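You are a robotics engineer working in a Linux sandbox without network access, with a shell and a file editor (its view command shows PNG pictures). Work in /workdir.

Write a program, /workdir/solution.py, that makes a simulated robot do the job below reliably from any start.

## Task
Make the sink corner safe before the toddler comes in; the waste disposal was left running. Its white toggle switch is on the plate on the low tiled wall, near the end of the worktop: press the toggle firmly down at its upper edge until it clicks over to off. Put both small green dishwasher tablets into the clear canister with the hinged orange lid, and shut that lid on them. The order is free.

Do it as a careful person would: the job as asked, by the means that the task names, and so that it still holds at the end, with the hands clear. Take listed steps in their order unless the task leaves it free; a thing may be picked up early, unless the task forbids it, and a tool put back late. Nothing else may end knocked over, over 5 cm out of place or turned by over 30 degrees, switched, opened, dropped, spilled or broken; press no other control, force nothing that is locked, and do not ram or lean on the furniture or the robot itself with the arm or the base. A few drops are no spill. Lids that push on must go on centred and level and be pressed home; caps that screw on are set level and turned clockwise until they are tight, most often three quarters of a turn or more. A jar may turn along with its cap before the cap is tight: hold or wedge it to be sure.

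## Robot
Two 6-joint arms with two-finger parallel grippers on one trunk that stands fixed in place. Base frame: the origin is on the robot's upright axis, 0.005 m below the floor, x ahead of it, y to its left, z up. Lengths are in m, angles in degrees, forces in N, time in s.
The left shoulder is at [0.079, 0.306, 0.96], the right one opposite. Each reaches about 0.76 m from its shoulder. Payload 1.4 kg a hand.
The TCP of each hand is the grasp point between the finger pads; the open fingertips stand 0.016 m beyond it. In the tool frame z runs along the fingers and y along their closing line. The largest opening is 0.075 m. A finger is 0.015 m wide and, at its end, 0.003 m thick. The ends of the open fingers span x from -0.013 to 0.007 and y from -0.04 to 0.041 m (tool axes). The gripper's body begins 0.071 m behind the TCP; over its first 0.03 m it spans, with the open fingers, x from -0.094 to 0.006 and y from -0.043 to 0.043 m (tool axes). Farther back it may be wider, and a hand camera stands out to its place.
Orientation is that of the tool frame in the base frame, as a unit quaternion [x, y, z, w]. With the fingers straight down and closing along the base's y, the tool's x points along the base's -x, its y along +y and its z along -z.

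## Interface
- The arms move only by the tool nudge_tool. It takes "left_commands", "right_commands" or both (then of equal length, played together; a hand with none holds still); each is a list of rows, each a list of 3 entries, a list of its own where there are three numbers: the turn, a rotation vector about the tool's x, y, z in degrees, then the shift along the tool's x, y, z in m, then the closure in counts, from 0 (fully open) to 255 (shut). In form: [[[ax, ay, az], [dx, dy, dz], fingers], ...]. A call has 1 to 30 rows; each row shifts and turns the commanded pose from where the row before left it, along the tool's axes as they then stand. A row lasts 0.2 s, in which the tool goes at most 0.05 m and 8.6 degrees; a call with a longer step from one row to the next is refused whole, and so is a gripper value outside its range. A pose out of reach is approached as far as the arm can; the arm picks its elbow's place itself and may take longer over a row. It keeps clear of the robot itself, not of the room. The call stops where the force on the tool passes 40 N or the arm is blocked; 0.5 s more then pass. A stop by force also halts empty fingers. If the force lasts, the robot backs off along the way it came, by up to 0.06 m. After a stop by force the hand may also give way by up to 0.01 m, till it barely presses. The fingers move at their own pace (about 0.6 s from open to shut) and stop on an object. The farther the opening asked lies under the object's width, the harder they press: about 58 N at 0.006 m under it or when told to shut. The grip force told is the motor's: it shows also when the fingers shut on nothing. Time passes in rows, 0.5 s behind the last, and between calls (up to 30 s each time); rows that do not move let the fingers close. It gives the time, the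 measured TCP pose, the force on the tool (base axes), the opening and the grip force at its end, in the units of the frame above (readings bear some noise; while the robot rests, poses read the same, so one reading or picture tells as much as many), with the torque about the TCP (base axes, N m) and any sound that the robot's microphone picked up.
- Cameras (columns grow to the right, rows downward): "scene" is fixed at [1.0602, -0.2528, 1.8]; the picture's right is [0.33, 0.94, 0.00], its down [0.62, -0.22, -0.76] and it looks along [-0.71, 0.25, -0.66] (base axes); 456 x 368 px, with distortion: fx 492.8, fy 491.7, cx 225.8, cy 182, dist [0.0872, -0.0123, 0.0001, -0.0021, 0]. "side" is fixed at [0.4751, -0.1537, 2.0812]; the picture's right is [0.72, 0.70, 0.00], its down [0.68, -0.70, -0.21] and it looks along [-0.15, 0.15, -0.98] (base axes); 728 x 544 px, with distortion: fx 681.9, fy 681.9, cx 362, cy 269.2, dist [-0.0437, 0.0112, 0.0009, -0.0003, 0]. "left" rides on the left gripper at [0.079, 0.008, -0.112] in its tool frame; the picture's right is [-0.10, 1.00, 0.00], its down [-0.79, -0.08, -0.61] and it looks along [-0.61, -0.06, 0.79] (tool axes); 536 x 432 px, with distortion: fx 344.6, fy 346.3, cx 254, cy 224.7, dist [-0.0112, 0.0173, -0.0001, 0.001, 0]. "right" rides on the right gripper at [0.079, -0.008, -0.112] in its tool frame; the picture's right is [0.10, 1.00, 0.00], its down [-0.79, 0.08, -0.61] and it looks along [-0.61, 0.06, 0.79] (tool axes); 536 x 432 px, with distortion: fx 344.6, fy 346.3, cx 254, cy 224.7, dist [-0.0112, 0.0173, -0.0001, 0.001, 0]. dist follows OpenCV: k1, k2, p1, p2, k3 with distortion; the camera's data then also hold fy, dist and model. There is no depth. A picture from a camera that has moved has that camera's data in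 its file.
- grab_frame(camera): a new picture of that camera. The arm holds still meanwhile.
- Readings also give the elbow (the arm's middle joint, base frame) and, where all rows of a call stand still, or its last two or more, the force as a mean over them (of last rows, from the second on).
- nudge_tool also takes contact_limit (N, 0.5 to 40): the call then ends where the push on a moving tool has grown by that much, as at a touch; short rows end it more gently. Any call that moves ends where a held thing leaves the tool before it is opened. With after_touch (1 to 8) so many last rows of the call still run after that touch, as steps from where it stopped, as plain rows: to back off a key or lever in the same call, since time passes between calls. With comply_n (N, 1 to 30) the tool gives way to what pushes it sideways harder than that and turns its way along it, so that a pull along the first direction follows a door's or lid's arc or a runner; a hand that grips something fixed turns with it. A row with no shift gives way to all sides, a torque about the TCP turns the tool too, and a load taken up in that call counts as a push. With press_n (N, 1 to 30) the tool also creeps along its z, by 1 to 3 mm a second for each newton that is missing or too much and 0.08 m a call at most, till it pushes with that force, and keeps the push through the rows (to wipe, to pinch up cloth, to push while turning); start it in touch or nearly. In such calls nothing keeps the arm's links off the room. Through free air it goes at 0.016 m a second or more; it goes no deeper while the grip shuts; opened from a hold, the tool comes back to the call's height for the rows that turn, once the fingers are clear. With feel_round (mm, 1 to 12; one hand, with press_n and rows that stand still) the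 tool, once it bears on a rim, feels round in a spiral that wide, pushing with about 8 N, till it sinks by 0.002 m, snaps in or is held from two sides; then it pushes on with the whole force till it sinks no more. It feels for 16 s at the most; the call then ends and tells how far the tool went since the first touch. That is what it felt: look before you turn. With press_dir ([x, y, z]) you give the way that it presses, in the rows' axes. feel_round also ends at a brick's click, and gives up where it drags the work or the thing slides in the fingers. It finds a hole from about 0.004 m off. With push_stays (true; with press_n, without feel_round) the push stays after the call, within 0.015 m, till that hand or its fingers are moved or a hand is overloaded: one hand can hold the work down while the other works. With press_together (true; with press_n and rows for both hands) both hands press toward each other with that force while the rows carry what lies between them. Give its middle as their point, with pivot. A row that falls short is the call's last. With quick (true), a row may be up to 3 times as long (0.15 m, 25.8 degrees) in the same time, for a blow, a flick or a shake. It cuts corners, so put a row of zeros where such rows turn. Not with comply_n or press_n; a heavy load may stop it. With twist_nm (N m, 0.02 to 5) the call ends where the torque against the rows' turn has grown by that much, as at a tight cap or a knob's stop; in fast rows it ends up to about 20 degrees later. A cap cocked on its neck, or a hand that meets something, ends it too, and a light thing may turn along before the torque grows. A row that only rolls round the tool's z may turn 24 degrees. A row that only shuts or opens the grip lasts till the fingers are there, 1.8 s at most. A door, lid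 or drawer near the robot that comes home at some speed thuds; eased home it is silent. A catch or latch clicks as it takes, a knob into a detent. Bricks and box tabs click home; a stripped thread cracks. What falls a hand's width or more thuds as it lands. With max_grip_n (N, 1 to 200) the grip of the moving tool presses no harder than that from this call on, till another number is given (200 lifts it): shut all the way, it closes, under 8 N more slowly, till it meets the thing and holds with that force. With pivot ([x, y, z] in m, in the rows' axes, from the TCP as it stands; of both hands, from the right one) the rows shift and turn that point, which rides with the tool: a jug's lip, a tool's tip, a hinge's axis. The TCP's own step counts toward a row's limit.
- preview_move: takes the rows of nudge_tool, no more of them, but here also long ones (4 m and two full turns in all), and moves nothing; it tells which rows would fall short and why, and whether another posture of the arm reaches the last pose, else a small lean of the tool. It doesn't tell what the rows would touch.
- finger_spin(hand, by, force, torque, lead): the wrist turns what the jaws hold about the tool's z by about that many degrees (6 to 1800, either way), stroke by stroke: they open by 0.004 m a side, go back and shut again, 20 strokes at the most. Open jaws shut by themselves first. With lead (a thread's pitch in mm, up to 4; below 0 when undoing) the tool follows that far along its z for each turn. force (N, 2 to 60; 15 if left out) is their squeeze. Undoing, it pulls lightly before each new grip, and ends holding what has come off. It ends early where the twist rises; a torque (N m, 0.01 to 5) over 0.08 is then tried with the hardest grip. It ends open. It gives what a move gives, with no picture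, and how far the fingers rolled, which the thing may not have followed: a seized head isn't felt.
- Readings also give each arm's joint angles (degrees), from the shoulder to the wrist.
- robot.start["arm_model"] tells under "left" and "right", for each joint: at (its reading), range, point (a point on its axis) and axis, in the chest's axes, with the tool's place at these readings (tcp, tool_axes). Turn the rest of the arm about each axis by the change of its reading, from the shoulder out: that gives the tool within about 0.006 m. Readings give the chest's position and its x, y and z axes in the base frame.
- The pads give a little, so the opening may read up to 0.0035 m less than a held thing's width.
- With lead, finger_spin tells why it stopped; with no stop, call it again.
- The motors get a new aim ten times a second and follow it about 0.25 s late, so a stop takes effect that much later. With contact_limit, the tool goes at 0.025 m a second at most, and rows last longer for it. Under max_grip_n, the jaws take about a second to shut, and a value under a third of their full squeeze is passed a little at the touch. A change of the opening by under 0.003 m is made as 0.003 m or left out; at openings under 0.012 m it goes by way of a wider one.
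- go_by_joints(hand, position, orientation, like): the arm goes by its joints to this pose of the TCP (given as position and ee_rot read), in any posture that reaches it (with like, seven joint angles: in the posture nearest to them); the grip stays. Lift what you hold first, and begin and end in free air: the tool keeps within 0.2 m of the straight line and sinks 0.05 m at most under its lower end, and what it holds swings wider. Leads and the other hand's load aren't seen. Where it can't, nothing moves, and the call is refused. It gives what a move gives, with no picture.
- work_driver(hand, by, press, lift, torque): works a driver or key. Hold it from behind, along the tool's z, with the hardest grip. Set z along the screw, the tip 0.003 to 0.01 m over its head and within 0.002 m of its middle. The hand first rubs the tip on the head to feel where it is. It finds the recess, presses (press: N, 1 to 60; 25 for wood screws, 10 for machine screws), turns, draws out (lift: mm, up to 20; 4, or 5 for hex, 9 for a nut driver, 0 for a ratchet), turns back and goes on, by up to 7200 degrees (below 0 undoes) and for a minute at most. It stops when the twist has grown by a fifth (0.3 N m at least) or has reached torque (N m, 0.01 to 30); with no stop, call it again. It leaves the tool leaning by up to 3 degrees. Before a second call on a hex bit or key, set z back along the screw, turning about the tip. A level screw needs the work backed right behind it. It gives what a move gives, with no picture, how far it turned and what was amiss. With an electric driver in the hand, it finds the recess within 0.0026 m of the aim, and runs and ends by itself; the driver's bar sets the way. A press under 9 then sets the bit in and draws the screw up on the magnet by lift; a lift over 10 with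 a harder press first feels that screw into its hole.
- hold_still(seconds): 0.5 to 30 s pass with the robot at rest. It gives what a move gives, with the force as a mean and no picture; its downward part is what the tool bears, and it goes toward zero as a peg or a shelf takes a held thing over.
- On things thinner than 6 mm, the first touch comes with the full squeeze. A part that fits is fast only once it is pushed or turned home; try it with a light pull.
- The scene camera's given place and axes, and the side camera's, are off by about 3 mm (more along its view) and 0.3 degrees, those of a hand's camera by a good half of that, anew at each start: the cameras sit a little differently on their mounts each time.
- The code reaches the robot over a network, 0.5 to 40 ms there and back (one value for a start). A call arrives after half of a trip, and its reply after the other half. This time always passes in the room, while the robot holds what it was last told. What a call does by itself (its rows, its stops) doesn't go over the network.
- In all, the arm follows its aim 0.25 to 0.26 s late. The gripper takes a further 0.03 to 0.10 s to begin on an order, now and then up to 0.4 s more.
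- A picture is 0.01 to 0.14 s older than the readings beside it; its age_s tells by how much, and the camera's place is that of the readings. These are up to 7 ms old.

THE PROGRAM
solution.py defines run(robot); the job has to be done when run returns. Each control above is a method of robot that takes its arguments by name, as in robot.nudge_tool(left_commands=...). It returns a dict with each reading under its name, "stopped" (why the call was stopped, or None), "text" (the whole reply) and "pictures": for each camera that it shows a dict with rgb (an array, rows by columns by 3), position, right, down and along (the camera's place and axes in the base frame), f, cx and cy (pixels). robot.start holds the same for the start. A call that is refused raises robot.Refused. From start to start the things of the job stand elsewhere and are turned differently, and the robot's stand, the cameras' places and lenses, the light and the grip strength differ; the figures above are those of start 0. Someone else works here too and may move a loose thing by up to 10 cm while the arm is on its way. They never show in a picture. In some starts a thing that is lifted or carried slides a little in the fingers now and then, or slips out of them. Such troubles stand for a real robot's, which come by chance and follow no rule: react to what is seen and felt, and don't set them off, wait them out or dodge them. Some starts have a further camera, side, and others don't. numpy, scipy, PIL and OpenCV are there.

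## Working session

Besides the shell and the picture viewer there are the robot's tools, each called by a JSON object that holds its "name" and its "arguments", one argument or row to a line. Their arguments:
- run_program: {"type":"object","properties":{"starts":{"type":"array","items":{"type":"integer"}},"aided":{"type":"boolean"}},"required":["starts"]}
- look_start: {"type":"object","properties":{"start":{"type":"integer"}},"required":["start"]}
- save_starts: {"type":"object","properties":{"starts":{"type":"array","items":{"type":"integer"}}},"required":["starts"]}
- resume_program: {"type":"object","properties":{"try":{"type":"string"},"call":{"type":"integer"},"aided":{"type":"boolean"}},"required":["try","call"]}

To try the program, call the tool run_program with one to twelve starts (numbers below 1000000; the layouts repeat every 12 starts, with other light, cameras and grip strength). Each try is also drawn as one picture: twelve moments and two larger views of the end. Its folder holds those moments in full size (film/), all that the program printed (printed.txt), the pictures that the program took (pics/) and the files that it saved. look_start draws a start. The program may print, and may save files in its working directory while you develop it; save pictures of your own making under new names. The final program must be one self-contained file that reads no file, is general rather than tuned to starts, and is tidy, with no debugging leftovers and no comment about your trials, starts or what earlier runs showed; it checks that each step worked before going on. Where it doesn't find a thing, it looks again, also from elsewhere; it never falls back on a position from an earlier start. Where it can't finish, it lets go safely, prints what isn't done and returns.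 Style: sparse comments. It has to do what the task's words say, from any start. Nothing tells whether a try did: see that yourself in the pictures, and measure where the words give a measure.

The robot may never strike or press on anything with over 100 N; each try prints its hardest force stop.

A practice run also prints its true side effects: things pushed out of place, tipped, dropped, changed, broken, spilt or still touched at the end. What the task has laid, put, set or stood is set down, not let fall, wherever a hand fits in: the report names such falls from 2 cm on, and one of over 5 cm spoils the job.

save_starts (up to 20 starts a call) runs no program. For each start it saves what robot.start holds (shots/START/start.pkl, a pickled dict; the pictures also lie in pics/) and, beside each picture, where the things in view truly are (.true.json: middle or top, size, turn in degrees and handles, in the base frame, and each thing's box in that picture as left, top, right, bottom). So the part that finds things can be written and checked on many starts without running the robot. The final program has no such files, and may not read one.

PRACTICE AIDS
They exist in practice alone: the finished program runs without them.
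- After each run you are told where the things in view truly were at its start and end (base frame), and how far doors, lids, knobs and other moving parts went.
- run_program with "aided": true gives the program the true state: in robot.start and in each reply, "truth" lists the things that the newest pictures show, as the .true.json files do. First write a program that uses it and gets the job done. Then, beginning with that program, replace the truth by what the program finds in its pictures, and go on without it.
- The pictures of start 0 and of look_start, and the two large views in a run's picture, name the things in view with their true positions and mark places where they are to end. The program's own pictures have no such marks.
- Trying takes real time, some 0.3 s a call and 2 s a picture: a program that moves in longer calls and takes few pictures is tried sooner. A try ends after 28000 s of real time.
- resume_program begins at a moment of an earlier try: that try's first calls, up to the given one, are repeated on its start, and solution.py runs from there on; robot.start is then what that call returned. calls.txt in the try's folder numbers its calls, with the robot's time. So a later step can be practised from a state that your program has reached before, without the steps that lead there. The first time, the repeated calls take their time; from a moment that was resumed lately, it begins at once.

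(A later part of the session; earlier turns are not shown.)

```bash
cd /workdir && ls -la . src dev runs && cat src/a_head.py src/b_shapes.py src/c_arm.py
```

```text
.:
total 44
drwxr-xr-x  8 agent agent 4096 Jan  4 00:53 .
drwxr-xr-x 22 root  root  4096 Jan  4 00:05 ..
drwxr-xr-x  2 agent agent 4096 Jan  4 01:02 dev
drwxr-xr-x  2 agent agent 4096 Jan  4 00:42 pics
drwxr-xr-x  5 agent agent 4096 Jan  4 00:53 runs
drwxr-xr-x 82 agent agent 4096 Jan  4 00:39 shots
-rw-r--r--  1 agent agent 9723 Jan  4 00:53 solution.py
drwxr-xr-x  2 agent agent 4096 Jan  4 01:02 src
drwxr-xr-x  3 agent agent 4096 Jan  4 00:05 start0

dev:
total 248
drwxr-xr-x 2 agent agent   4096 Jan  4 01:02 .
drwxr-xr-x 8 agent agent   4096 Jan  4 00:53 ..
-rw-r--r-- 1 agent agent   2527 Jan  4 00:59 ba.py
-rw-r--r-- 1 agent agent   1055 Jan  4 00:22 base0.py
-rw-r--r-- 1 agent agent    295 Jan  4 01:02 build.py
-rw-r--r-- 1 agent agent 143966 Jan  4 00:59 cal4.pkl
-rw-r--r-- 1 agent agent   7725 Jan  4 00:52 core0.py
-rw-r--r-- 1 agent agent   1192 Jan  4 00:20 data.py
-rw-r--r-- 1 agent agent    673 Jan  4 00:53 dry.py
-rw-r--r-- 1 agent agent   1131 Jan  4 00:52 handshape.py
-rw-r--r-- 1 agent agent    445 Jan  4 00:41 o2.py
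-rw-r--r-- 1 agent agent   1594 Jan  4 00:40 ortho.py
-rw-r--r-- 1 agent agent   1385 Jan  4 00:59 reg.py
-rw-r--r-- 1 agent agent  30843 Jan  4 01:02 sol.py
-rw-r--r-- 1 agent agent   1147 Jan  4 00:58 t_room.py
-rw-r--r-- 1 agent agent   1146 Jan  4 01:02 t_start.py
-rw-r--r-- 1 agent agent   5787 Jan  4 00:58 vis0.py
-rw-r--r-- 1 agent agent   1783 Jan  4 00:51 wall.py

runs:
total 20
drwxr-xr-x 5 agent agent 4096 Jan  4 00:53 .
drwxr-xr-x 8 agent agent 4096 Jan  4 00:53 ..
drwxr-xr-x 4 agent agent 4096 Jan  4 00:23 003_start1
drwxr-xr-x 4 agent agent 4096 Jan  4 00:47 006_start4
drwxr-xr-x 4 agent agent 4096 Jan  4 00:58 007_start4

src:
total 52
drwxr-xr-x 2 agent agent 4096 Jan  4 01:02 .
drwxr-xr-x 8 agent agent 4096 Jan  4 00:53 ..
-rw-r--r-- 1 agent agent 1971 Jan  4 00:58 a_head.py
-rw-r--r-- 1 agent agent 6256 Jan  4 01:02 b_shapes.py
-rw-r--r-- 1 agent agent 4777 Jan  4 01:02 c_arm.py
-rw-r--r-- 1 agent agent 9509 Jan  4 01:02 d_vision.py
-rw-r--r-- 1 agent agent 8330 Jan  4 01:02 e_world.py
"""Switches the waste disposal off, puts both dishwasher tablets into the canister and shuts its lid.

Poses are 4 x 4 matrices, lengths metres, angles radians. Known shapes are fitted to the
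pictures, and every approach is corrected by the hand's own camera.
"""
import cv2
import numpy as np
from numpy.linalg import inv, norm
from scipy.spatial.transform import Rotation

DEG = np.pi / 180
X, Y, Z = np.eye(3)
RNG = np.random.default_rng(0)


class Trouble(Exception):
    """A step did not work out."""


# ---------------------------------------------------------------- geometry

def unit(v):
    v = np.asarray(v, float)
    return v / (norm(v, axis=-1, keepdims=True) + 1e-12)


def pose(position=(0, 0, 0), rotation=np.eye(3)):
    position = np.asarray(position, float)
    T = np.zeros(np.broadcast_shapes(position.shape[:-1], rotation.shape[:-2]) + (4, 4))
    T[..., :3, :3], T[..., :3, 3], T[..., 3, 3] = rotation, position, 1
    return T


def shift(x, y, z):
    return pose(np.stack(np.broadcast_arrays(x, y, z), -1))


def turn(axis, angle=1.0):
    vector = np.asarray(angle, float)[..., None] * axis
    matrix = Rotation.from_rotvec(vector.reshape(-1, 3)).as_matrix()
    return pose(rotation=matrix.reshape(vector.shape + (3,)))


def turn_of(T):
    return Rotation.from_matrix(T[..., :3, :3].reshape(-1, 3, 3)).as_rotvec().reshape(T.shape[:-2] + (3,))


def upright(state):
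    return pose(state[..., :3]) @ turn(Z, state[..., 3])


def axes(z, x):
    z = unit(z)
    x = unit(x - z * np.sum(x * z, -1, keepdims=True))
    z = np.broadcast_to(z, x.shape)
    return np.stack([x, np.cross(z, x), z], -1)


def at(T):
    return T[..., :3, 3]


def apply(T, points):
    points = np.asarray(points, float)
    if points.ndim == 1:
        return T[..., :3, :3] @ points + at(T)
    return points @ np.swapaxes(T[..., :3, :3], -1, -2) + at(T)[..., None, :]


def wrap(angle, period=2 * np.pi):
    return (angle + period / 2) % period - period / 2


# ---------------------------------------------------------------- shapes
# Room frame: origin in the toggle's pivot, x along the wall away from the worktop's end, y out of the wall.

TOP, END, FRONT = -0.116, -0.165, 0.546
FURNITURE = np.array([
    [END, -0.01, -1.1, 2.0, FRONT, TOP],           # worktop
    [-0.153, -0.125, -1.1, 2.0, -0.006, 0.1],      # low wall
    [-0.076, -0.01, -0.039, 0.024, 0.0, 0.039],    # switch plate
    [END, -0.6, 0.076, 2.0, 0.011, 0.108],         # raised top
    [-0.16, -0.6, 0.1, 0.01, -0.02, 0.55],         # shelf riser
    [0.0, -0.6, 0.1, 0.35, -0.14, 0.4],            # cups and kettle
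    [0.255, 0.0, TOP, 1.0, 0.26, 0.15],            # dish rack
    [0.37, 0.25, TOP, 1.0, 0.39, 0.15],            # bottles
    [0.17, 0.06, TOP, 0.24, 0.135, -0.055],        # bottle nipple
    [0.155, 0.245, TOP, 0.22, 0.315, -0.07],       # pacifier
    [-0.15, 0.2, TOP, 0.23, 0.41, -0.112],         # mat
    [-0.14, 0.5, -0.4, 0.5, 0.565, -0.2],          # dishwasher controls
    [-0.13, 0.5, -0.38, 0.5, 0.62, -0.27],         # dishwasher handle
    [-2.0, -0.7, -1.1, -0.53, -0.17, 1.0],         # pantry
    [-2.0, -1.0, -1.1, 2.0, -0.54, 1.0],           # wall
])


def room_edges():
    """Rows of: point, tangent, way to the brighter side (none for a dark joint), surface normal."""
    tiles, dark = -0.0064, 0 * X
    tops = [((END, 0, TOP), (END, FRONT, TOP), X, Z), ((END, FRONT, TOP), (0.7, FRONT, TOP), -Y, Z),
            ((END, -0.4, 0.107), (END, 0.01, 0.107), X, Z), ((END, 0.01, 0.107), (0.4, 0.01, 0.107), Z - Y, Y)]
    wall = [((-0.0755, -0.001, -0.0385), (0.0235, -0.001, -0.0385), Z, Y),
            ((-0.0755, tiles, 0.0385), (0.0235, tiles, 0.0385), -Z, Y),
            ((-0.0755, -0.001, -0.0385), (-0.0755, -0.001, 0.0385), X, Y),
            ((0.0235, -0.001, -0.0385), (0.0235, -0.001, 0.0385), -X, Y),
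            ((-0.1513, tiles, -0.11), (-0.1513, tiles, 0.07), X, Y),
            ((0.145, tiles, -0.035), (0.145, tiles, 0.035), dark, Y)]
    wall += [((a, tiles, z), (b, tiles, z), dark, Y)
             for z in (-0.037, 0.0387) for a, b in ((-0.15, -0.085), (0.03, 0.25))]
    wall += [((x, tiles, a), (x, tiles, b), dark, Y)
             for x in (-0.0827, 0.0693, 0.221) for a, b in ((-0.112, -0.042), (0.042, 0.07))]
    rows = []
    for lines, pitch in ((tops, 0.016), (wall, 0.009)):
        for a, b, bright, normal in lines:
            span = np.subtract(b, a)
            points = np.linspace(a, b, 2 * int(norm(span) / pitch) + 1)[1::2]
            rows += [np.r_[p, unit(span), bright, normal] for p in points]
    return np.array(rows)


ROOM_EDGES = room_edges()


class Prism:
    """An upright block with rounded corners."""

    def __init__(self, middle, half, corner, heights, coloured=False, hinged=False, pitch=0.009):
        self.middle, self.half, self.corner, self.heights = middle, half, corner, heights
        self.coloured, self.hinged = coloured, hinged
        arc = np.linspace(0.01, 0.99, 5) if corner else [0.5]
        angles = np.concatenate([(k + np.array(arc)) * np.pi / 2 for k in range(4)])
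        rays = np.c_[np.cos(angles), np.sin(angles), 0 * angles]
        ring = np.r_[middle, 0] + np.sign(rays) * (np.r_[half, 0] - corner) + corner * rays
        following = np.roll(ring, -1, 0)
        outward = unit(np.cross(following - ring, Z))
        self.normals = np.r_[outward, [-Z, Z]]
        self.offsets = np.r_[np.sum(outward * ring, 1), -heights[0], heights[1]]
        lines = [(a + z * Z, b + z * Z) for z in heights for a, b in zip(ring, following) if norm(b - a) > 0.0015]
        lines += [(a + heights[0] * Z, a + heights[1] * Z) for a in ring]
        self.edges = np.array([np.r_[p, unit(b - a)] for a, b in lines
                               for p in np.linspace(a, b, 2 * max(1, round(norm(b - a) / pitch)) + 1)[1::2]])

    def distance(self, x, y, z):
        dx = np.abs(x - self.middle[0]) - (self.half[0] - self.corner)
        dy = np.abs(y - self.middle[1]) - (self.half[1] - self.corner)
        return beyond(beyond(dx, dy) - self.corner, np.maximum(self.heights[0] - z, z - self.heights[1]))

    def hit(self, origin, rays):
        """How far along each ray the block begins."""
        slope = rays @ self.normals.T + 1e-15
        t = (self.offsets - self.normals @ origin) / slope
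        enter, leave = np.where(slope < 0, t, 0).max(-1), np.where(slope > 0, t, np.inf).min(-1)
        return np.where(enter < leave, enter, np.inf)


def beyond(*gaps):
    """Signed distance to a box, from the signed distances along its axes."""
    return np.sqrt(sum(np.maximum(g, 0) ** 2 for g in gaps)) + np.minimum(np.maximum.reduce(gaps), 0)


# Canister frame: origin in the middle of the rim, hinge on the +y side. Hinged parts are given from the hinge.
HINGE, DEPTH, FLOOR, WIDE_OPEN = 0.066, 0.088, -0.084, 100 * DEG
BOWL = Prism((0, 0), (0.0625, 0.065), 0.025, (-DEPTH, 0))
HOLLOW = Prism((0, 0), (0.058, 0.0605), 0.024, (FLOOR, 1))
LID = [
    Prism((0, -0.068), (0.0645, 0.0645), 0.028, (0.0005, 0.012), True, True),
    Prism((0, -0.068), (0.0615, 0.0615), 0.026, (0.012, 0.016), True, True),
    Prism((0, -0.138), (0.022, 0.011), 0, (0.003, 0.009), True, True),         # tab
    Prism((0, 0), (0.03, 0.0035), 0, (-0.0035, 0.0035), True, True),           # hinge
    Prism((0, 0.0665), (0.03, 0.0015), 0, (-0.018, 0), True),                  # hinge plate
    Prism((0, -0.056), (0.02, 0.02), 0.02, (0.08, 0.091), True, True),         # pump knob
    Prism((0, -0.056), (0.007, 0.007), 0.007, (0.045, 0.08), False, True),     # pump rod
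    Prism((0, -0.056), (0.022, 0.022), 0.022, (0.016, 0.045), False, True),    # pump body
    Prism((0.036, -0.099), (0.009, 0.009), 0.009, (0.016, 0.022), False, True),    # release button
    Prism((-0.036, -0.099), (0.005, 0.005), 0.005, (0.016, 0.028), False, True),   # indicator peg
]

THICK = 0.015
TABLET = [Prism((0, 0), (0.0177, 0.0127), 0, (0, THICK / 2), True, pitch=0.004),
          Prism((0, 0), (0.0177, 0.0127), 0, (-THICK / 2, 0), pitch=0.004)]
TABLET_HALF = np.array([0.018, 0.013, THICK / 2])
TABLET_RESTS = [pose(), turn(X, np.pi), turn(X, np.pi / 2), turn(Y, np.pi / 2)]


def lid_pose(angle):
    return shift(0, HINGE, 0) @ turn(-X, angle)


# ---------------------------------------------------------------- arms

OPEN = 0.075
TIP = np.array([0.0, 0, 0.013])
WRIST = np.array([-0.044, 0, -0.1663])
SHOULDER, UPPER, FORE, CRANK, NECK = 0.02, 0.264, 0.245, 0.06, 0.074


def beads(first, last, count):
    return np.linspace(first, last, count)


LINK_BALLS = [beads((0, 0, 0.09, 0.045), (0, 0, UPPER, 0.055), 4),
              beads((-CRANK, 0, 0.03, 0.05), (-CRANK, 0, FORE, 0.04), 6),
              beads((-0.04, 0, 0.025, 0.035), (-0.065, 0, NECK, 0.042), 2)]
PALM_BALLS = np.concatenate([
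    beads((-0.044, 0, -0.175, 0.04), (-0.044, 0, -0.1, 0.032), 4), [(-0.072, 0, -0.1, 0.025)],
    *[beads((x, -0.034, -0.075, 0.014), (x, 0.034, -0.075, 0.014), 4) for x in (-0.005, -0.044, -0.083)],
    beads((0, 0, -0.123, 0.012), (0.068, 0, -0.123, 0.013), 5), [(0.089, 0, -0.123, 0.021)]])
FINGER_BALLS = np.array([
    (0.003, 0.0015, 0.0135, 0.003), (-0.005, 0.0015, 0.0135, 0.003), (0.0025, 0.002, 0.006, 0.004),
    (-0.013, 0.002, 0.005, 0.004), (0.002, 0.003, -0.003, 0.005), (-0.02, 0.003, -0.004, 0.005),
    (0.001, 0.005, -0.013, 0.006), (-0.028, 0.004, -0.013, 0.006), (0, 0.008, -0.024, 0.008),
    (-0.019, 0.006, -0.022, 0.008), (-0.037, 0.005, -0.024, 0.008), (-0.001, 0.011, -0.038, 0.01),
    (-0.025, 0.01, -0.039, 0.01), (-0.048, 0.008, -0.038, 0.01), (-0.002, 0.015, -0.055, 0.012),
    (-0.03, 0.014, -0.056, 0.012), (-0.06, 0.014, -0.055, 0.012), (-0.084, 0.014, -0.063, 0.013)])
FINGER_CORNERS = np.array([
    (0.005, 0, 0.017), (-0.007, 0, 0.017), (0.005, 0.004, 0.017), (0.007, 0, -0.075), (0.007, 0.024, -0.058),
    (0.007, 0.024, -0.075), (-0.075, 0, -0.056), (-0.094, 0, -0.075), (-0.094, 0.024, -0.075)])


class Arm:
    """Joint values are: base yaw, three pitches, wrist yaw, roll."""

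    def __init__(self, name, start):
        model = start["arm_model"][name]
        self.name = name
        self.sign = np.sign(model["axis"][0][2])
        self.base = np.array(start["chest position"]) + [*model["point"][0][:2], model["point"][1][2]]
        self.low, self.high = np.sort([self.joints(ends) for ends in np.transpose(model["range"])], 0)
        self.low[2] = np.arctan2(CRANK, FORE) + 2 * DEG
        self.update(start)
        self.mount = inv(self.read_pose) @ camera_pose(start["pictures"][name])
        self.command = self.read_pose
        self.opening = OPEN

    def joints(self, angles):
        a = np.array(angles, float)
        return np.array([self.sign * a[0], a[1], a[3], a[4], self.sign * (a[5] - 90), self.sign * a[6]]) * DEG

    def update(self, reply):
        self.read = self.joints(reply[self.name + "_joint angles"])
        rotation = Rotation.from_quat(reply[self.name + "_ee_rot"]).as_matrix()
        self.read_pose = pose(reply[self.name + "_position"], rotation)
        self.width = reply[self.name + "_width"]

    def links(self, q):
        upper = pose(self.base) @ turn(Z, q[..., 0]) @ shift(SHOULDER, 0, 0) @ turn(Y, q[..., 1])
        fore = upper @ shift(0, 0, UPPER) @ turn(Y, q[..., 2])
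        neck = fore @ shift(-CRANK, 0, FORE) @ turn(Y, q[..., 3])
        return upper, fore, neck, neck @ shift(0, 0, NECK) @ turn(X, q[..., 4]) @ turn(Z, q[..., 5]) @ pose(-WRIST)

    def forward(self, q):
        return self.links(q)[3]

    def inverse(self, T):
        """Joint values for a pose; out of reach, the elbow's value falls below its range."""
        wrist = apply(T, WRIST) - self.base
        yaw = np.arctan2(wrist[..., 1], wrist[..., 0])
        R = turn(-Z, yaw) @ T
        pitch = np.arctan2(R[..., 0, 2], R[..., 2, 2])
        out = np.hypot(wrist[..., 0], wrist[..., 1]) - SHOULDER - NECK * np.sin(pitch)
        up = wrist[..., 2] - NECK * np.cos(pitch)
        fore = np.hypot(CRANK, FORE)
        cosine = (out ** 2 + up ** 2 - UPPER ** 2 - fore ** 2) / (2 * UPPER * fore)
        bend = np.arccos(np.clip(cosine, -1, 1))
        shoulder = np.arctan2(out, up) - np.arctan2(fore * np.sin(bend), UPPER + fore * np.cos(bend))
        elbow = bend + np.arctan2(CRANK, FORE)
        return np.stack([yaw, shoulder, elbow - np.maximum(cosine - 1, 0), wrap(pitch - shoulder - elbow),
                         np.arcsin(np.clip(-R[..., 1, 2], -1, 1)), np.arctan2(R[..., 1, 0], R[..., 1, 1])], -1)

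    def balls(self, q, width):
        """Centres and radii of balls that cover the arm; the fingers' come last."""
        finger = FINGER_BALLS + [0, width / 2, 0, 0]
        groups = LINK_BALLS + [np.r_[PALM_BALLS, finger, finger * [1, -1, 1, 1]]]
        centres = [apply(T, group[:, :3]) for T, group in zip(self.links(q), groups)]
        return np.concatenate(centres, -2), np.concatenate(groups)[:, 3]


def camera_pose(picture):
    return pose(picture["position"], axes(picture["along"], np.array(picture["right"])))
```

```bash
cd /workdir && cat src/d_vision.py src/e_world.py
```

```text
# ---------------------------------------------------------------- pictures

class View:
    """An undistorted picture, with the arms' readings at its time."""

    def __init__(self, name, picture, arms):
        self.name, self.arm = name, arms.get(name)
        self.postures = [(arm, arm.read.copy(), arm.width) for arm in arms.values()]
        self.focal = np.array([picture["f"], picture.get("fy", picture["f"])])
        self.centre = np.array([picture["cx"], picture["cy"]])
        lens = np.r_[np.c_[np.diag(self.focal), self.centre], [Z]], np.array(picture.get("dist", [0] * 5), float)
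        rgb = np.ascontiguousarray(picture["rgb"])
        self.rgb = cv2.undistort(rgb, *lens).astype(np.float32)
        self.pose = camera_pose(picture)
        valid = cv2.undistort(np.full(rgb.shape[:2], 255, np.uint8), *lens)
        if self.arm:
            self.read = self.arm.read.copy()
            self.mount = inv(self.arm.forward(self.read)) @ self.pose
            finger = FINGER_CORNERS + [0, self.arm.width / 2, 0]
            rail = [(0.003, y, z) for y in (-0.045, 0.045) for z in (-0.062, -0.1)]
            for part in (finger, finger * [1, -1, 1], rail):
                corners = self.pixels(apply(inv(self.arm.mount), part))
                cv2.fillConvexPoly(valid, cv2.convexHull(corners.astype(np.int32)), 0)
        self.valid = (cv2.erode(valid, np.ones((9, 9), np.uint8), borderValue=0) > 250).astype(np.float32)
        self.fields = {}

    def pixels(self, points):
        return np.clip(points[..., :2] / np.maximum(points[..., 2:], 1e-3) * self.focal + self.centre, -9999, 9999)

    def channel(self, colour):
        red, green, blue = np.moveaxis(self.rgb, 2, 0)
        if colour == "orange":
            return (red - green) / 12
        if colour == "green":
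            return (green - 0.7 * red - 0.3 * blue) / 5
        return np.log((red + green + blue) / 3 + 25) / 0.012

    def edge(self, colour, blur, pixels, normals, joint):
        """Strength of the expected edge or dark line at the pixels, and of any such thing there."""
        if (colour, blur) not in self.fields:
            dy, dx = np.gradient(cv2.GaussianBlur(self.channel(colour), (0, 0), blur) * blur)
            dxy, dxx = np.gradient(1.5 * blur * dx)
            dyy = np.gradient(1.5 * blur * dy, axis=0)
            self.fields[colour, blur] = [np.dstack(d) * self.valid[..., None] for d in ((dx, dy), (dxx, dxy, dyy))]
        slopes, bends = self.fields[colour, blur]
        nx, ny = normals[..., 0], normals[..., 1]
        dx, dy = np.moveaxis(sample(slopes, pixels), -1, 0)
        wanted, whole = dx * nx + dy * ny, np.sqrt(dx * dx + dy * dy)
        if joint.any():
            dxx, dxy, dyy = np.moveaxis(sample(bends, pixels), -1, 0)
            wanted = np.where(joint, dxx * nx * nx + 2 * dxy * nx * ny + dyy * ny * ny, wanted)
            whole = np.where(joint, np.sqrt(dxx * dxx + 2 * dxy * dxy + dyy * dyy), whole)
        return wanted, whole


def sample(image, pixels):
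    grid = pixels.astype(np.float32).reshape(-1, pixels.shape[-2], 2)
    return cv2.remap(image, grid, None, cv2.INTER_LINEAR).reshape(pixels.shape[:-1] + image.shape[2:])


class Thing:
    """Something whose outline can be fitted: the room, the canister or a tablet."""

    def __init__(self, name, colour, parts=(), rest=pose()):
        self.name, self.colour, self.parts, self.rest = name, colour, parts, rest


ROOM = Thing("room", "grey")
CANISTER = Thing("canister", "orange", LID)


class Outline:
    """The edges of a thing that one view should show in a given state of the world."""

    def __init__(self, world, thing, view, state):
        self.world, self.thing, self.view = world, thing, view
        frames = world.frames(thing, state)
        eye = at(world.camera(view, state))
        eyes = [apply(inv(T), eye) for T in frames]
        if thing is ROOM:
            rows, hinged = ROOM_EDGES, np.zeros(len(ROOM_EDGES), bool)
            weight = np.clip(4 * np.sum(unit(eyes[0] - rows[:, :3]) * rows[:, 9:], 1), 0, 1)
        else:
            rows, hinged = self.colour_borders(frames, eye, eyes)
            weight = np.ones(len(rows))
        self.rows, self.hinged, self.weight = rows, hinged, weight
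        self.joint = ~rows[:, 6:9].any(1)
        self.side = np.ones(len(rows))
        if len(rows):
            pixels, normals = self.trace(state)
            inward = self.project(state, rows[:, :3] + 1e-3 * rows[:, 6:9])[0] - pixels
            self.side = np.where(np.sum(inward * normals, 1) < 0, -1, 1)

    def colour_borders(self, frames, eye, eyes):
        parts = self.thing.parts
        rows = np.concatenate([part.edges for part in parts])
        hinged = np.concatenate([[part.hinged] * len(part.edges) for part in parts])
        T = np.array(frames)[hinged.astype(int)]
        rays = rows[:, :3] - np.array(eyes)[hinged.astype(int)]
        across = unit(np.cross(rays, rows[:, 3:]))
        rays = np.einsum("nij,snj->sni", T[:, :3, :3], np.array([rays + 5e-5 * across, rays - 5e-5 * across]))
        depth = np.array([p.hit(eyes[p.hinged], rays @ frames[p.hinged][:3, :3]) for p in parts])
        coloured = np.array([p.coloured for p in parts])[depth.argmin(0)] & np.isfinite(depth.min(0))
        border = coloured[0] != coloured[1]
        return np.c_[rows, np.where(coloured[0, :, None], across, -across)][border], hinged[border]

    def project(self, states, *point_sets):
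        to_camera = inv(self.world.camera(self.view, states))
        frames = [to_camera @ T for T in self.world.frames(self.thing, states)]
        return [self.view.pixels(self.carry(frames, points)) for points in point_sets or [self.rows[:, :3]]]

    def carry(self, frames, points):
        moved = apply(frames[0], points)
        if self.hinged.any():
            moved[..., self.hinged, :] = apply(frames[1], points[self.hinged])
        return moved

    def trace(self, states):
        pixels, ahead = self.project(states, self.rows[:, :3], self.rows[:, :3] + 1e-3 * self.rows[:, 3:6])
        return pixels, unit(ahead - pixels)[..., ::-1] * [1, -1] * self.side[:, None]

    def hide(self, state):
        """Drops what lies outside the picture or behind an arm or the lid."""
        if len(self.rows):
            points = self.carry(self.world.frames(self.thing, state), self.rows[:, :3])
            shown = sample(self.view.valid, self.project(state)[0]) > 0.9
            self.weight = self.weight * (shown & self.world.in_sight(self.view, points, self.thing))
        return self

    def score(self, states, blur):
        wanted, whole = self.view.edge(self.thing.colour, blur, *self.trace(states), self.joint)
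        return (wanted / (whole + 1) * np.abs(wanted) / (whole + 1e-6)) @ self.weight

    def match(self, state, reach):
        """For each point the nearby edge in the picture, its normal, and how good it is."""
        pixels, normals = self.trace(state)
        steps = np.linspace(-2.5, 2.5, 31) * reach
        wanted, whole = self.view.edge(self.thing.colour, 1, pixels + steps[:, None, None] * normals,
                                       normals, self.joint)
        peak = (wanted >= np.roll(wanted, 1, 0)) & (wanted > np.roll(wanted, -1, 0)) & (wanted > 0)
        peak[[0, -1]] = False
        merit = peak * (wanted / (whole + 1)) ** 2 * np.exp(-0.5 * (steps[:, None] / reach) ** 2)
        best, each = merit.argmax(0), np.arange(len(pixels))
        before, top, after = (wanted[best + k, each] for k in (-1, 0, 1))
        between = np.clip(0.5 * (after - before) / np.maximum(2 * top - before - after, 1e-9), -0.5, 0.5)
        offset = steps[best] + (steps[1] - steps[0]) * between
        return pixels + offset[:, None] * normals, normals, merit[best, each] * self.weight


class Fit:
    """The state that best explains a thing's edges in some views, given a prior."""

    def __init__(self, world, thing, views, state, mean, cov, reaches=(4, 3, 2, 1.5, 1.5)):
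        used = world.involved(thing, views)
        prior = inv(cov[np.ix_(used, used)])
        nudges = np.r_[np.zeros((1, len(state))), 1e-5 * np.eye(len(state))[used]]
        state = state.copy()
        for reach in reaches:
            info, pull = prior.copy(), prior @ (mean - state)[used]
            self.matched, self.expected = np.zeros(len(views)), np.zeros(len(views))
            for k, view in enumerate(views):
                outline = Outline(world, thing, view, state).hide(state)
                if outline.weight.any():
                    found, normals, merit = outline.match(state, reach)
                    miss = np.sum((outline.project(state + nudges)[0] - found) * normals, -1)
                    slope = (miss[1:] - miss[0]) / 1e-5
                    weighted = slope * merit / (1.3 * reach) ** 2
                    info, pull = info + weighted @ slope.T, pull - weighted @ miss[0]
                    self.matched[k], self.expected[k] = merit.sum(), outline.weight.sum()
            state[used] += np.linalg.solve(info, pull)
        change = (state - mean)[used]
        gain = cov[:, used] @ prior
        self.state = mean + gain @ change
        self.cov = cov - gain @ (cov[np.ix_(used, used)] - inv(info)) @ gain.T
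        self.cov = (self.cov + self.cov.T) / 2
        self.surprise = change @ prior @ change
        self.support = self.matched.sum()
        self.share = self.support / max(self.expected.sum(), 1)
        self.merit = self.support - 0.2 * self.expected.sum() - 0.1 * self.surprise


# ---------------------------------------------------------------- what is known

PLAY = np.array([0.2, 0.25, 0.3, 0.4, 0.4, 0.4]) * DEG
TABLET_NAMES = ("tablet 1", "tablet 2")


class World:
    """A joint Gaussian estimate of the room, the loose things, and the cameras' and joints' errors."""

    def __init__(self, arms):
        self.arms = arms
        spreads = {"room": [1, 1, 0.008, 1], "canister": [1] * 7, "trial": [1] * 4}
        spreads.update({name: [1] * 4 for name in TABLET_NAMES})
        wobble = np.array([0.002, 0.002, 0.004, 0.004, 0.004, 0.004])
        spreads.update({"scene mount": wobble, "side mount": wobble})
        for name in arms:
            spreads.update({name + " offset": np.array([1.2, 2, 2, 2.5, 2, 2]) * DEG,
                            name + " play": PLAY, name + " mount": 0.5 * wobble})
        ends = np.cumsum([len(s) for s in spreads.values()])
        self.slots = {name: np.arange(end - len(s), end) for (name, s), end in zip(spreads.items(), ends)}
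        self.state = np.zeros(ends[-1])
        self.cov = np.diag(np.concatenate(list(spreads.values())) ** 2)
        self.canister_seen = False
        self.tablets = []

    def __getitem__(self, name):
        return self.state[self.slots[name]]

    def involved(self, thing, views):
        names = {"room", thing.name}
        names |= {name for name in self.slots for view in views if name.startswith(view.name)}
        return np.sort(np.concatenate([self.slots[name] for name in names]))

    def accept(self, fit):
        self.state, self.cov = fit.state, fit.cov

    def afresh(self, name, value, spread):
        """Mean and covariance with one entry forgotten."""
        mean, cov, slot = self.state.copy(), self.cov.copy(), self.slots[name]
        mean[slot] = value
        cov[slot, :] = cov[:, slot] = 0
        cov[slot, slot] = np.square(spread)
        return mean, cov

    def arm_moved(self, arm, angle):
        slot, keep = self.slots[arm.name + " play"], np.exp(-angle / 0.6)
        self.state[slot] *= keep
        self.cov[slot, :] *= keep
        self.cov[:, slot] *= keep
        self.cov[slot, slot] += (1 - keep ** 2) * PLAY ** 2

    def joint_error(self, arm, states=None):
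        states = self.state if states is None else states
        return states[..., self.slots[arm.name + " offset"]] + states[..., self.slots[arm.name + " play"]]

    def posture(self, arm):
        return arm.read + self.joint_error(arm)

    def tool(self, arm):
        return arm.forward(self.posture(arm)) @ inv(arm.forward(arm.read)) @ arm.read_pose

    def camera(self, view, states):
        wobble = states[..., self.slots[view.name + " mount"]]
        T = view.arm.forward(view.read + self.joint_error(view.arm, states)) @ view.mount if view.arm else view.pose
        return T @ pose(wobble[..., :3]) @ turn(wobble[..., 3:])

    def frames(self, thing, states):
        T, own = upright(states[..., self.slots["room"]]), states[..., self.slots[thing.name]]
        if thing is ROOM:
            return [T]
        if thing is CANISTER:
            T = T @ upright(own) @ turn(own[..., 4:7] * [1, 1, 0])
            return [T, T @ lid_pose(own[..., 6])]
        return [T @ upright(own) @ thing.rest]

    def where(self, thing):
        return self.frames(thing, self.state)[0]

    @property
    def lid_angle(self):
        return self["canister"][6]

    def in_sight(self, view, points, thing):
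        eye = at(self.camera(view, self.state))
        rays = points - eye
        free = np.ones(len(points), bool)
        for arm, read, width in view.postures:
            if arm is not view.arm:
                centres, radii = arm.balls(read + self.joint_error(arm), width)
                t = np.clip((centres - eye) @ rays.T / np.sum(rays * rays, 1), 0, 1)
                free &= (norm(eye + t[..., None] * rays - centres[:, None], axis=2) > radii[:, None]).all(0)
        if self.canister_seen and thing is not CANISTER:
            lid = self.frames(CANISTER, self.state)[1]
            for part in LID:
                if part.hinged:
                    free &= part.hit(apply(inv(lid), eye), rays @ lid[:3, :3]) > 1
        return free

    def draw(self, mean, cov, count):
        values, vectors = np.linalg.eigh(cov)
        return mean + RNG.normal(size=(count, len(mean))) @ (vectors * np.sqrt(np.maximum(values, 0))).T

    def rate(self, thing, views, centre, states, blur):
        total = np.zeros(len(states))
        for view in views:
            outline = Outline(self, thing, view, centre)
            if len(outline.rows):
                total += np.concatenate([outline.score(states[k:k + 1000], blur) for k in range(0, len(states), 1000)])
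        return total

    def search(self, thing, views, groups, jitter, mean, cov, keep=4):
        """Rates groups of similar guesses against the views, and fits from the most promising."""
        leaders = []
        for group in groups:
            rating = self.rate(thing, views, group.mean(0), group, 3)
            leaders.append((rating.max(), group[rating.argmax()]))
        leaders.sort(key=lambda leader: -leader[0])
        refined = []
        for _, best in leaders[:3 * keep]:
            for blur, scale in ((3, 1), (2, 0.15)):
                group = np.r_[[best], self.draw(best, scale * jitter, 200)]
                rating = self.rate(thing, views, best, group, blur)
                best = group[rating.argmax()]
            refined.append((rating.max(), best))
        refined.sort(key=lambda leader: -leader[0])
        return max((Fit(self, thing, views, best, mean, cov) for _, best in refined[:keep]), key=lambda f: f.merit)

    def guesses(self, name, mean, low, high, count):
        """States with one entry drawn evenly from a range, and the jitter that suits them."""
        states = self.draw(mean, 0.3 * self.cov, count)
        states[:, self.slots[name]] = RNG.uniform(low, high, (count, len(low)))
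        return states

    def jitter(self, name, spread):
        return 0.2 * self.afresh(name, 0, np.array(spread) / np.sqrt(0.2))[1]

    def find_room(self, views):
        """Searches all that lies before the robot for the corner of the worktop."""
        mean, cov = self.afresh("room", [0.6, -0.2, 1.031, 0.5], [1, 1, 0.007, 1])
        groups = [self.guesses("room", mean, [0.3, -0.85, 1.031, yaw], [1.05, 0.55, 1.031, yaw + 4 * DEG], 3000)
                  for yaw in np.arange(-36, 112, 4) * DEG]
        fit = self.search(ROOM, views, groups, self.jitter("room", [0.012, 0.012, 0.003, 0.03]), mean, cov)
        return self.believe(fit, 30, 0.25)

    def see_room(self, views):
        """Finds the errors of the views' cameras and arms from the room's edges."""
        groups = [self.draw(self.state, scale * self.cov, 400) for scale in np.linspace(0.2, 2.5, 12)]
        return self.believe(self.search(ROOM, views, groups, 0.1 * self.cov, self.state, self.cov), 25, 0.3)

    def believe(self, fit, support, share):
        self.last = fit
        good = fit.support >= support and fit.share >= share and fit.surprise < 45
        if good:
            self.accept(fit)
        return good

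    def find_canister(self, views, angles=(WIDE_OPEN,)):
        """Searches the whole worktop for the lid."""
        rim = TOP + DEPTH + 0.004
        mean, cov = self.afresh("canister", [0, 0.3, rim, 0, 0, 0, np.mean(angles)],
                                [1, 1, 0.002, 9, 0.02, 0.02, 0.01 + np.ptp(angles)])
        groups = []
        for angle in angles:
            for yaw in np.arange(0, 360, 15) * DEG:
                group = self.guesses("canister", mean, [END, 0.05, rim, yaw, 0, 0, angle],
                                     [0.3, FRONT, rim, yaw + 15 * DEG, 0, 0, angle], 2500)
                middle = apply(self.frames(CANISTER, group)[1], [0, -0.068, 0.008])
                tint = sum(sample(view.channel("orange"), view.pixels(apply(inv(self.camera(view, mean)), middle)))
                           for view in views)
                groups.append(group[np.argsort(-tint)[:400]])
        fit = self.search(CANISTER, views, groups, self.jitter("canister", [0.007, 0.007, 0, 0.1, 0, 0, 0.1 * np.ptp(angles)]),
                          mean, cov)
        found = self.believe(fit, 12, 0.25)
        self.canister_seen |= found
        return found
```

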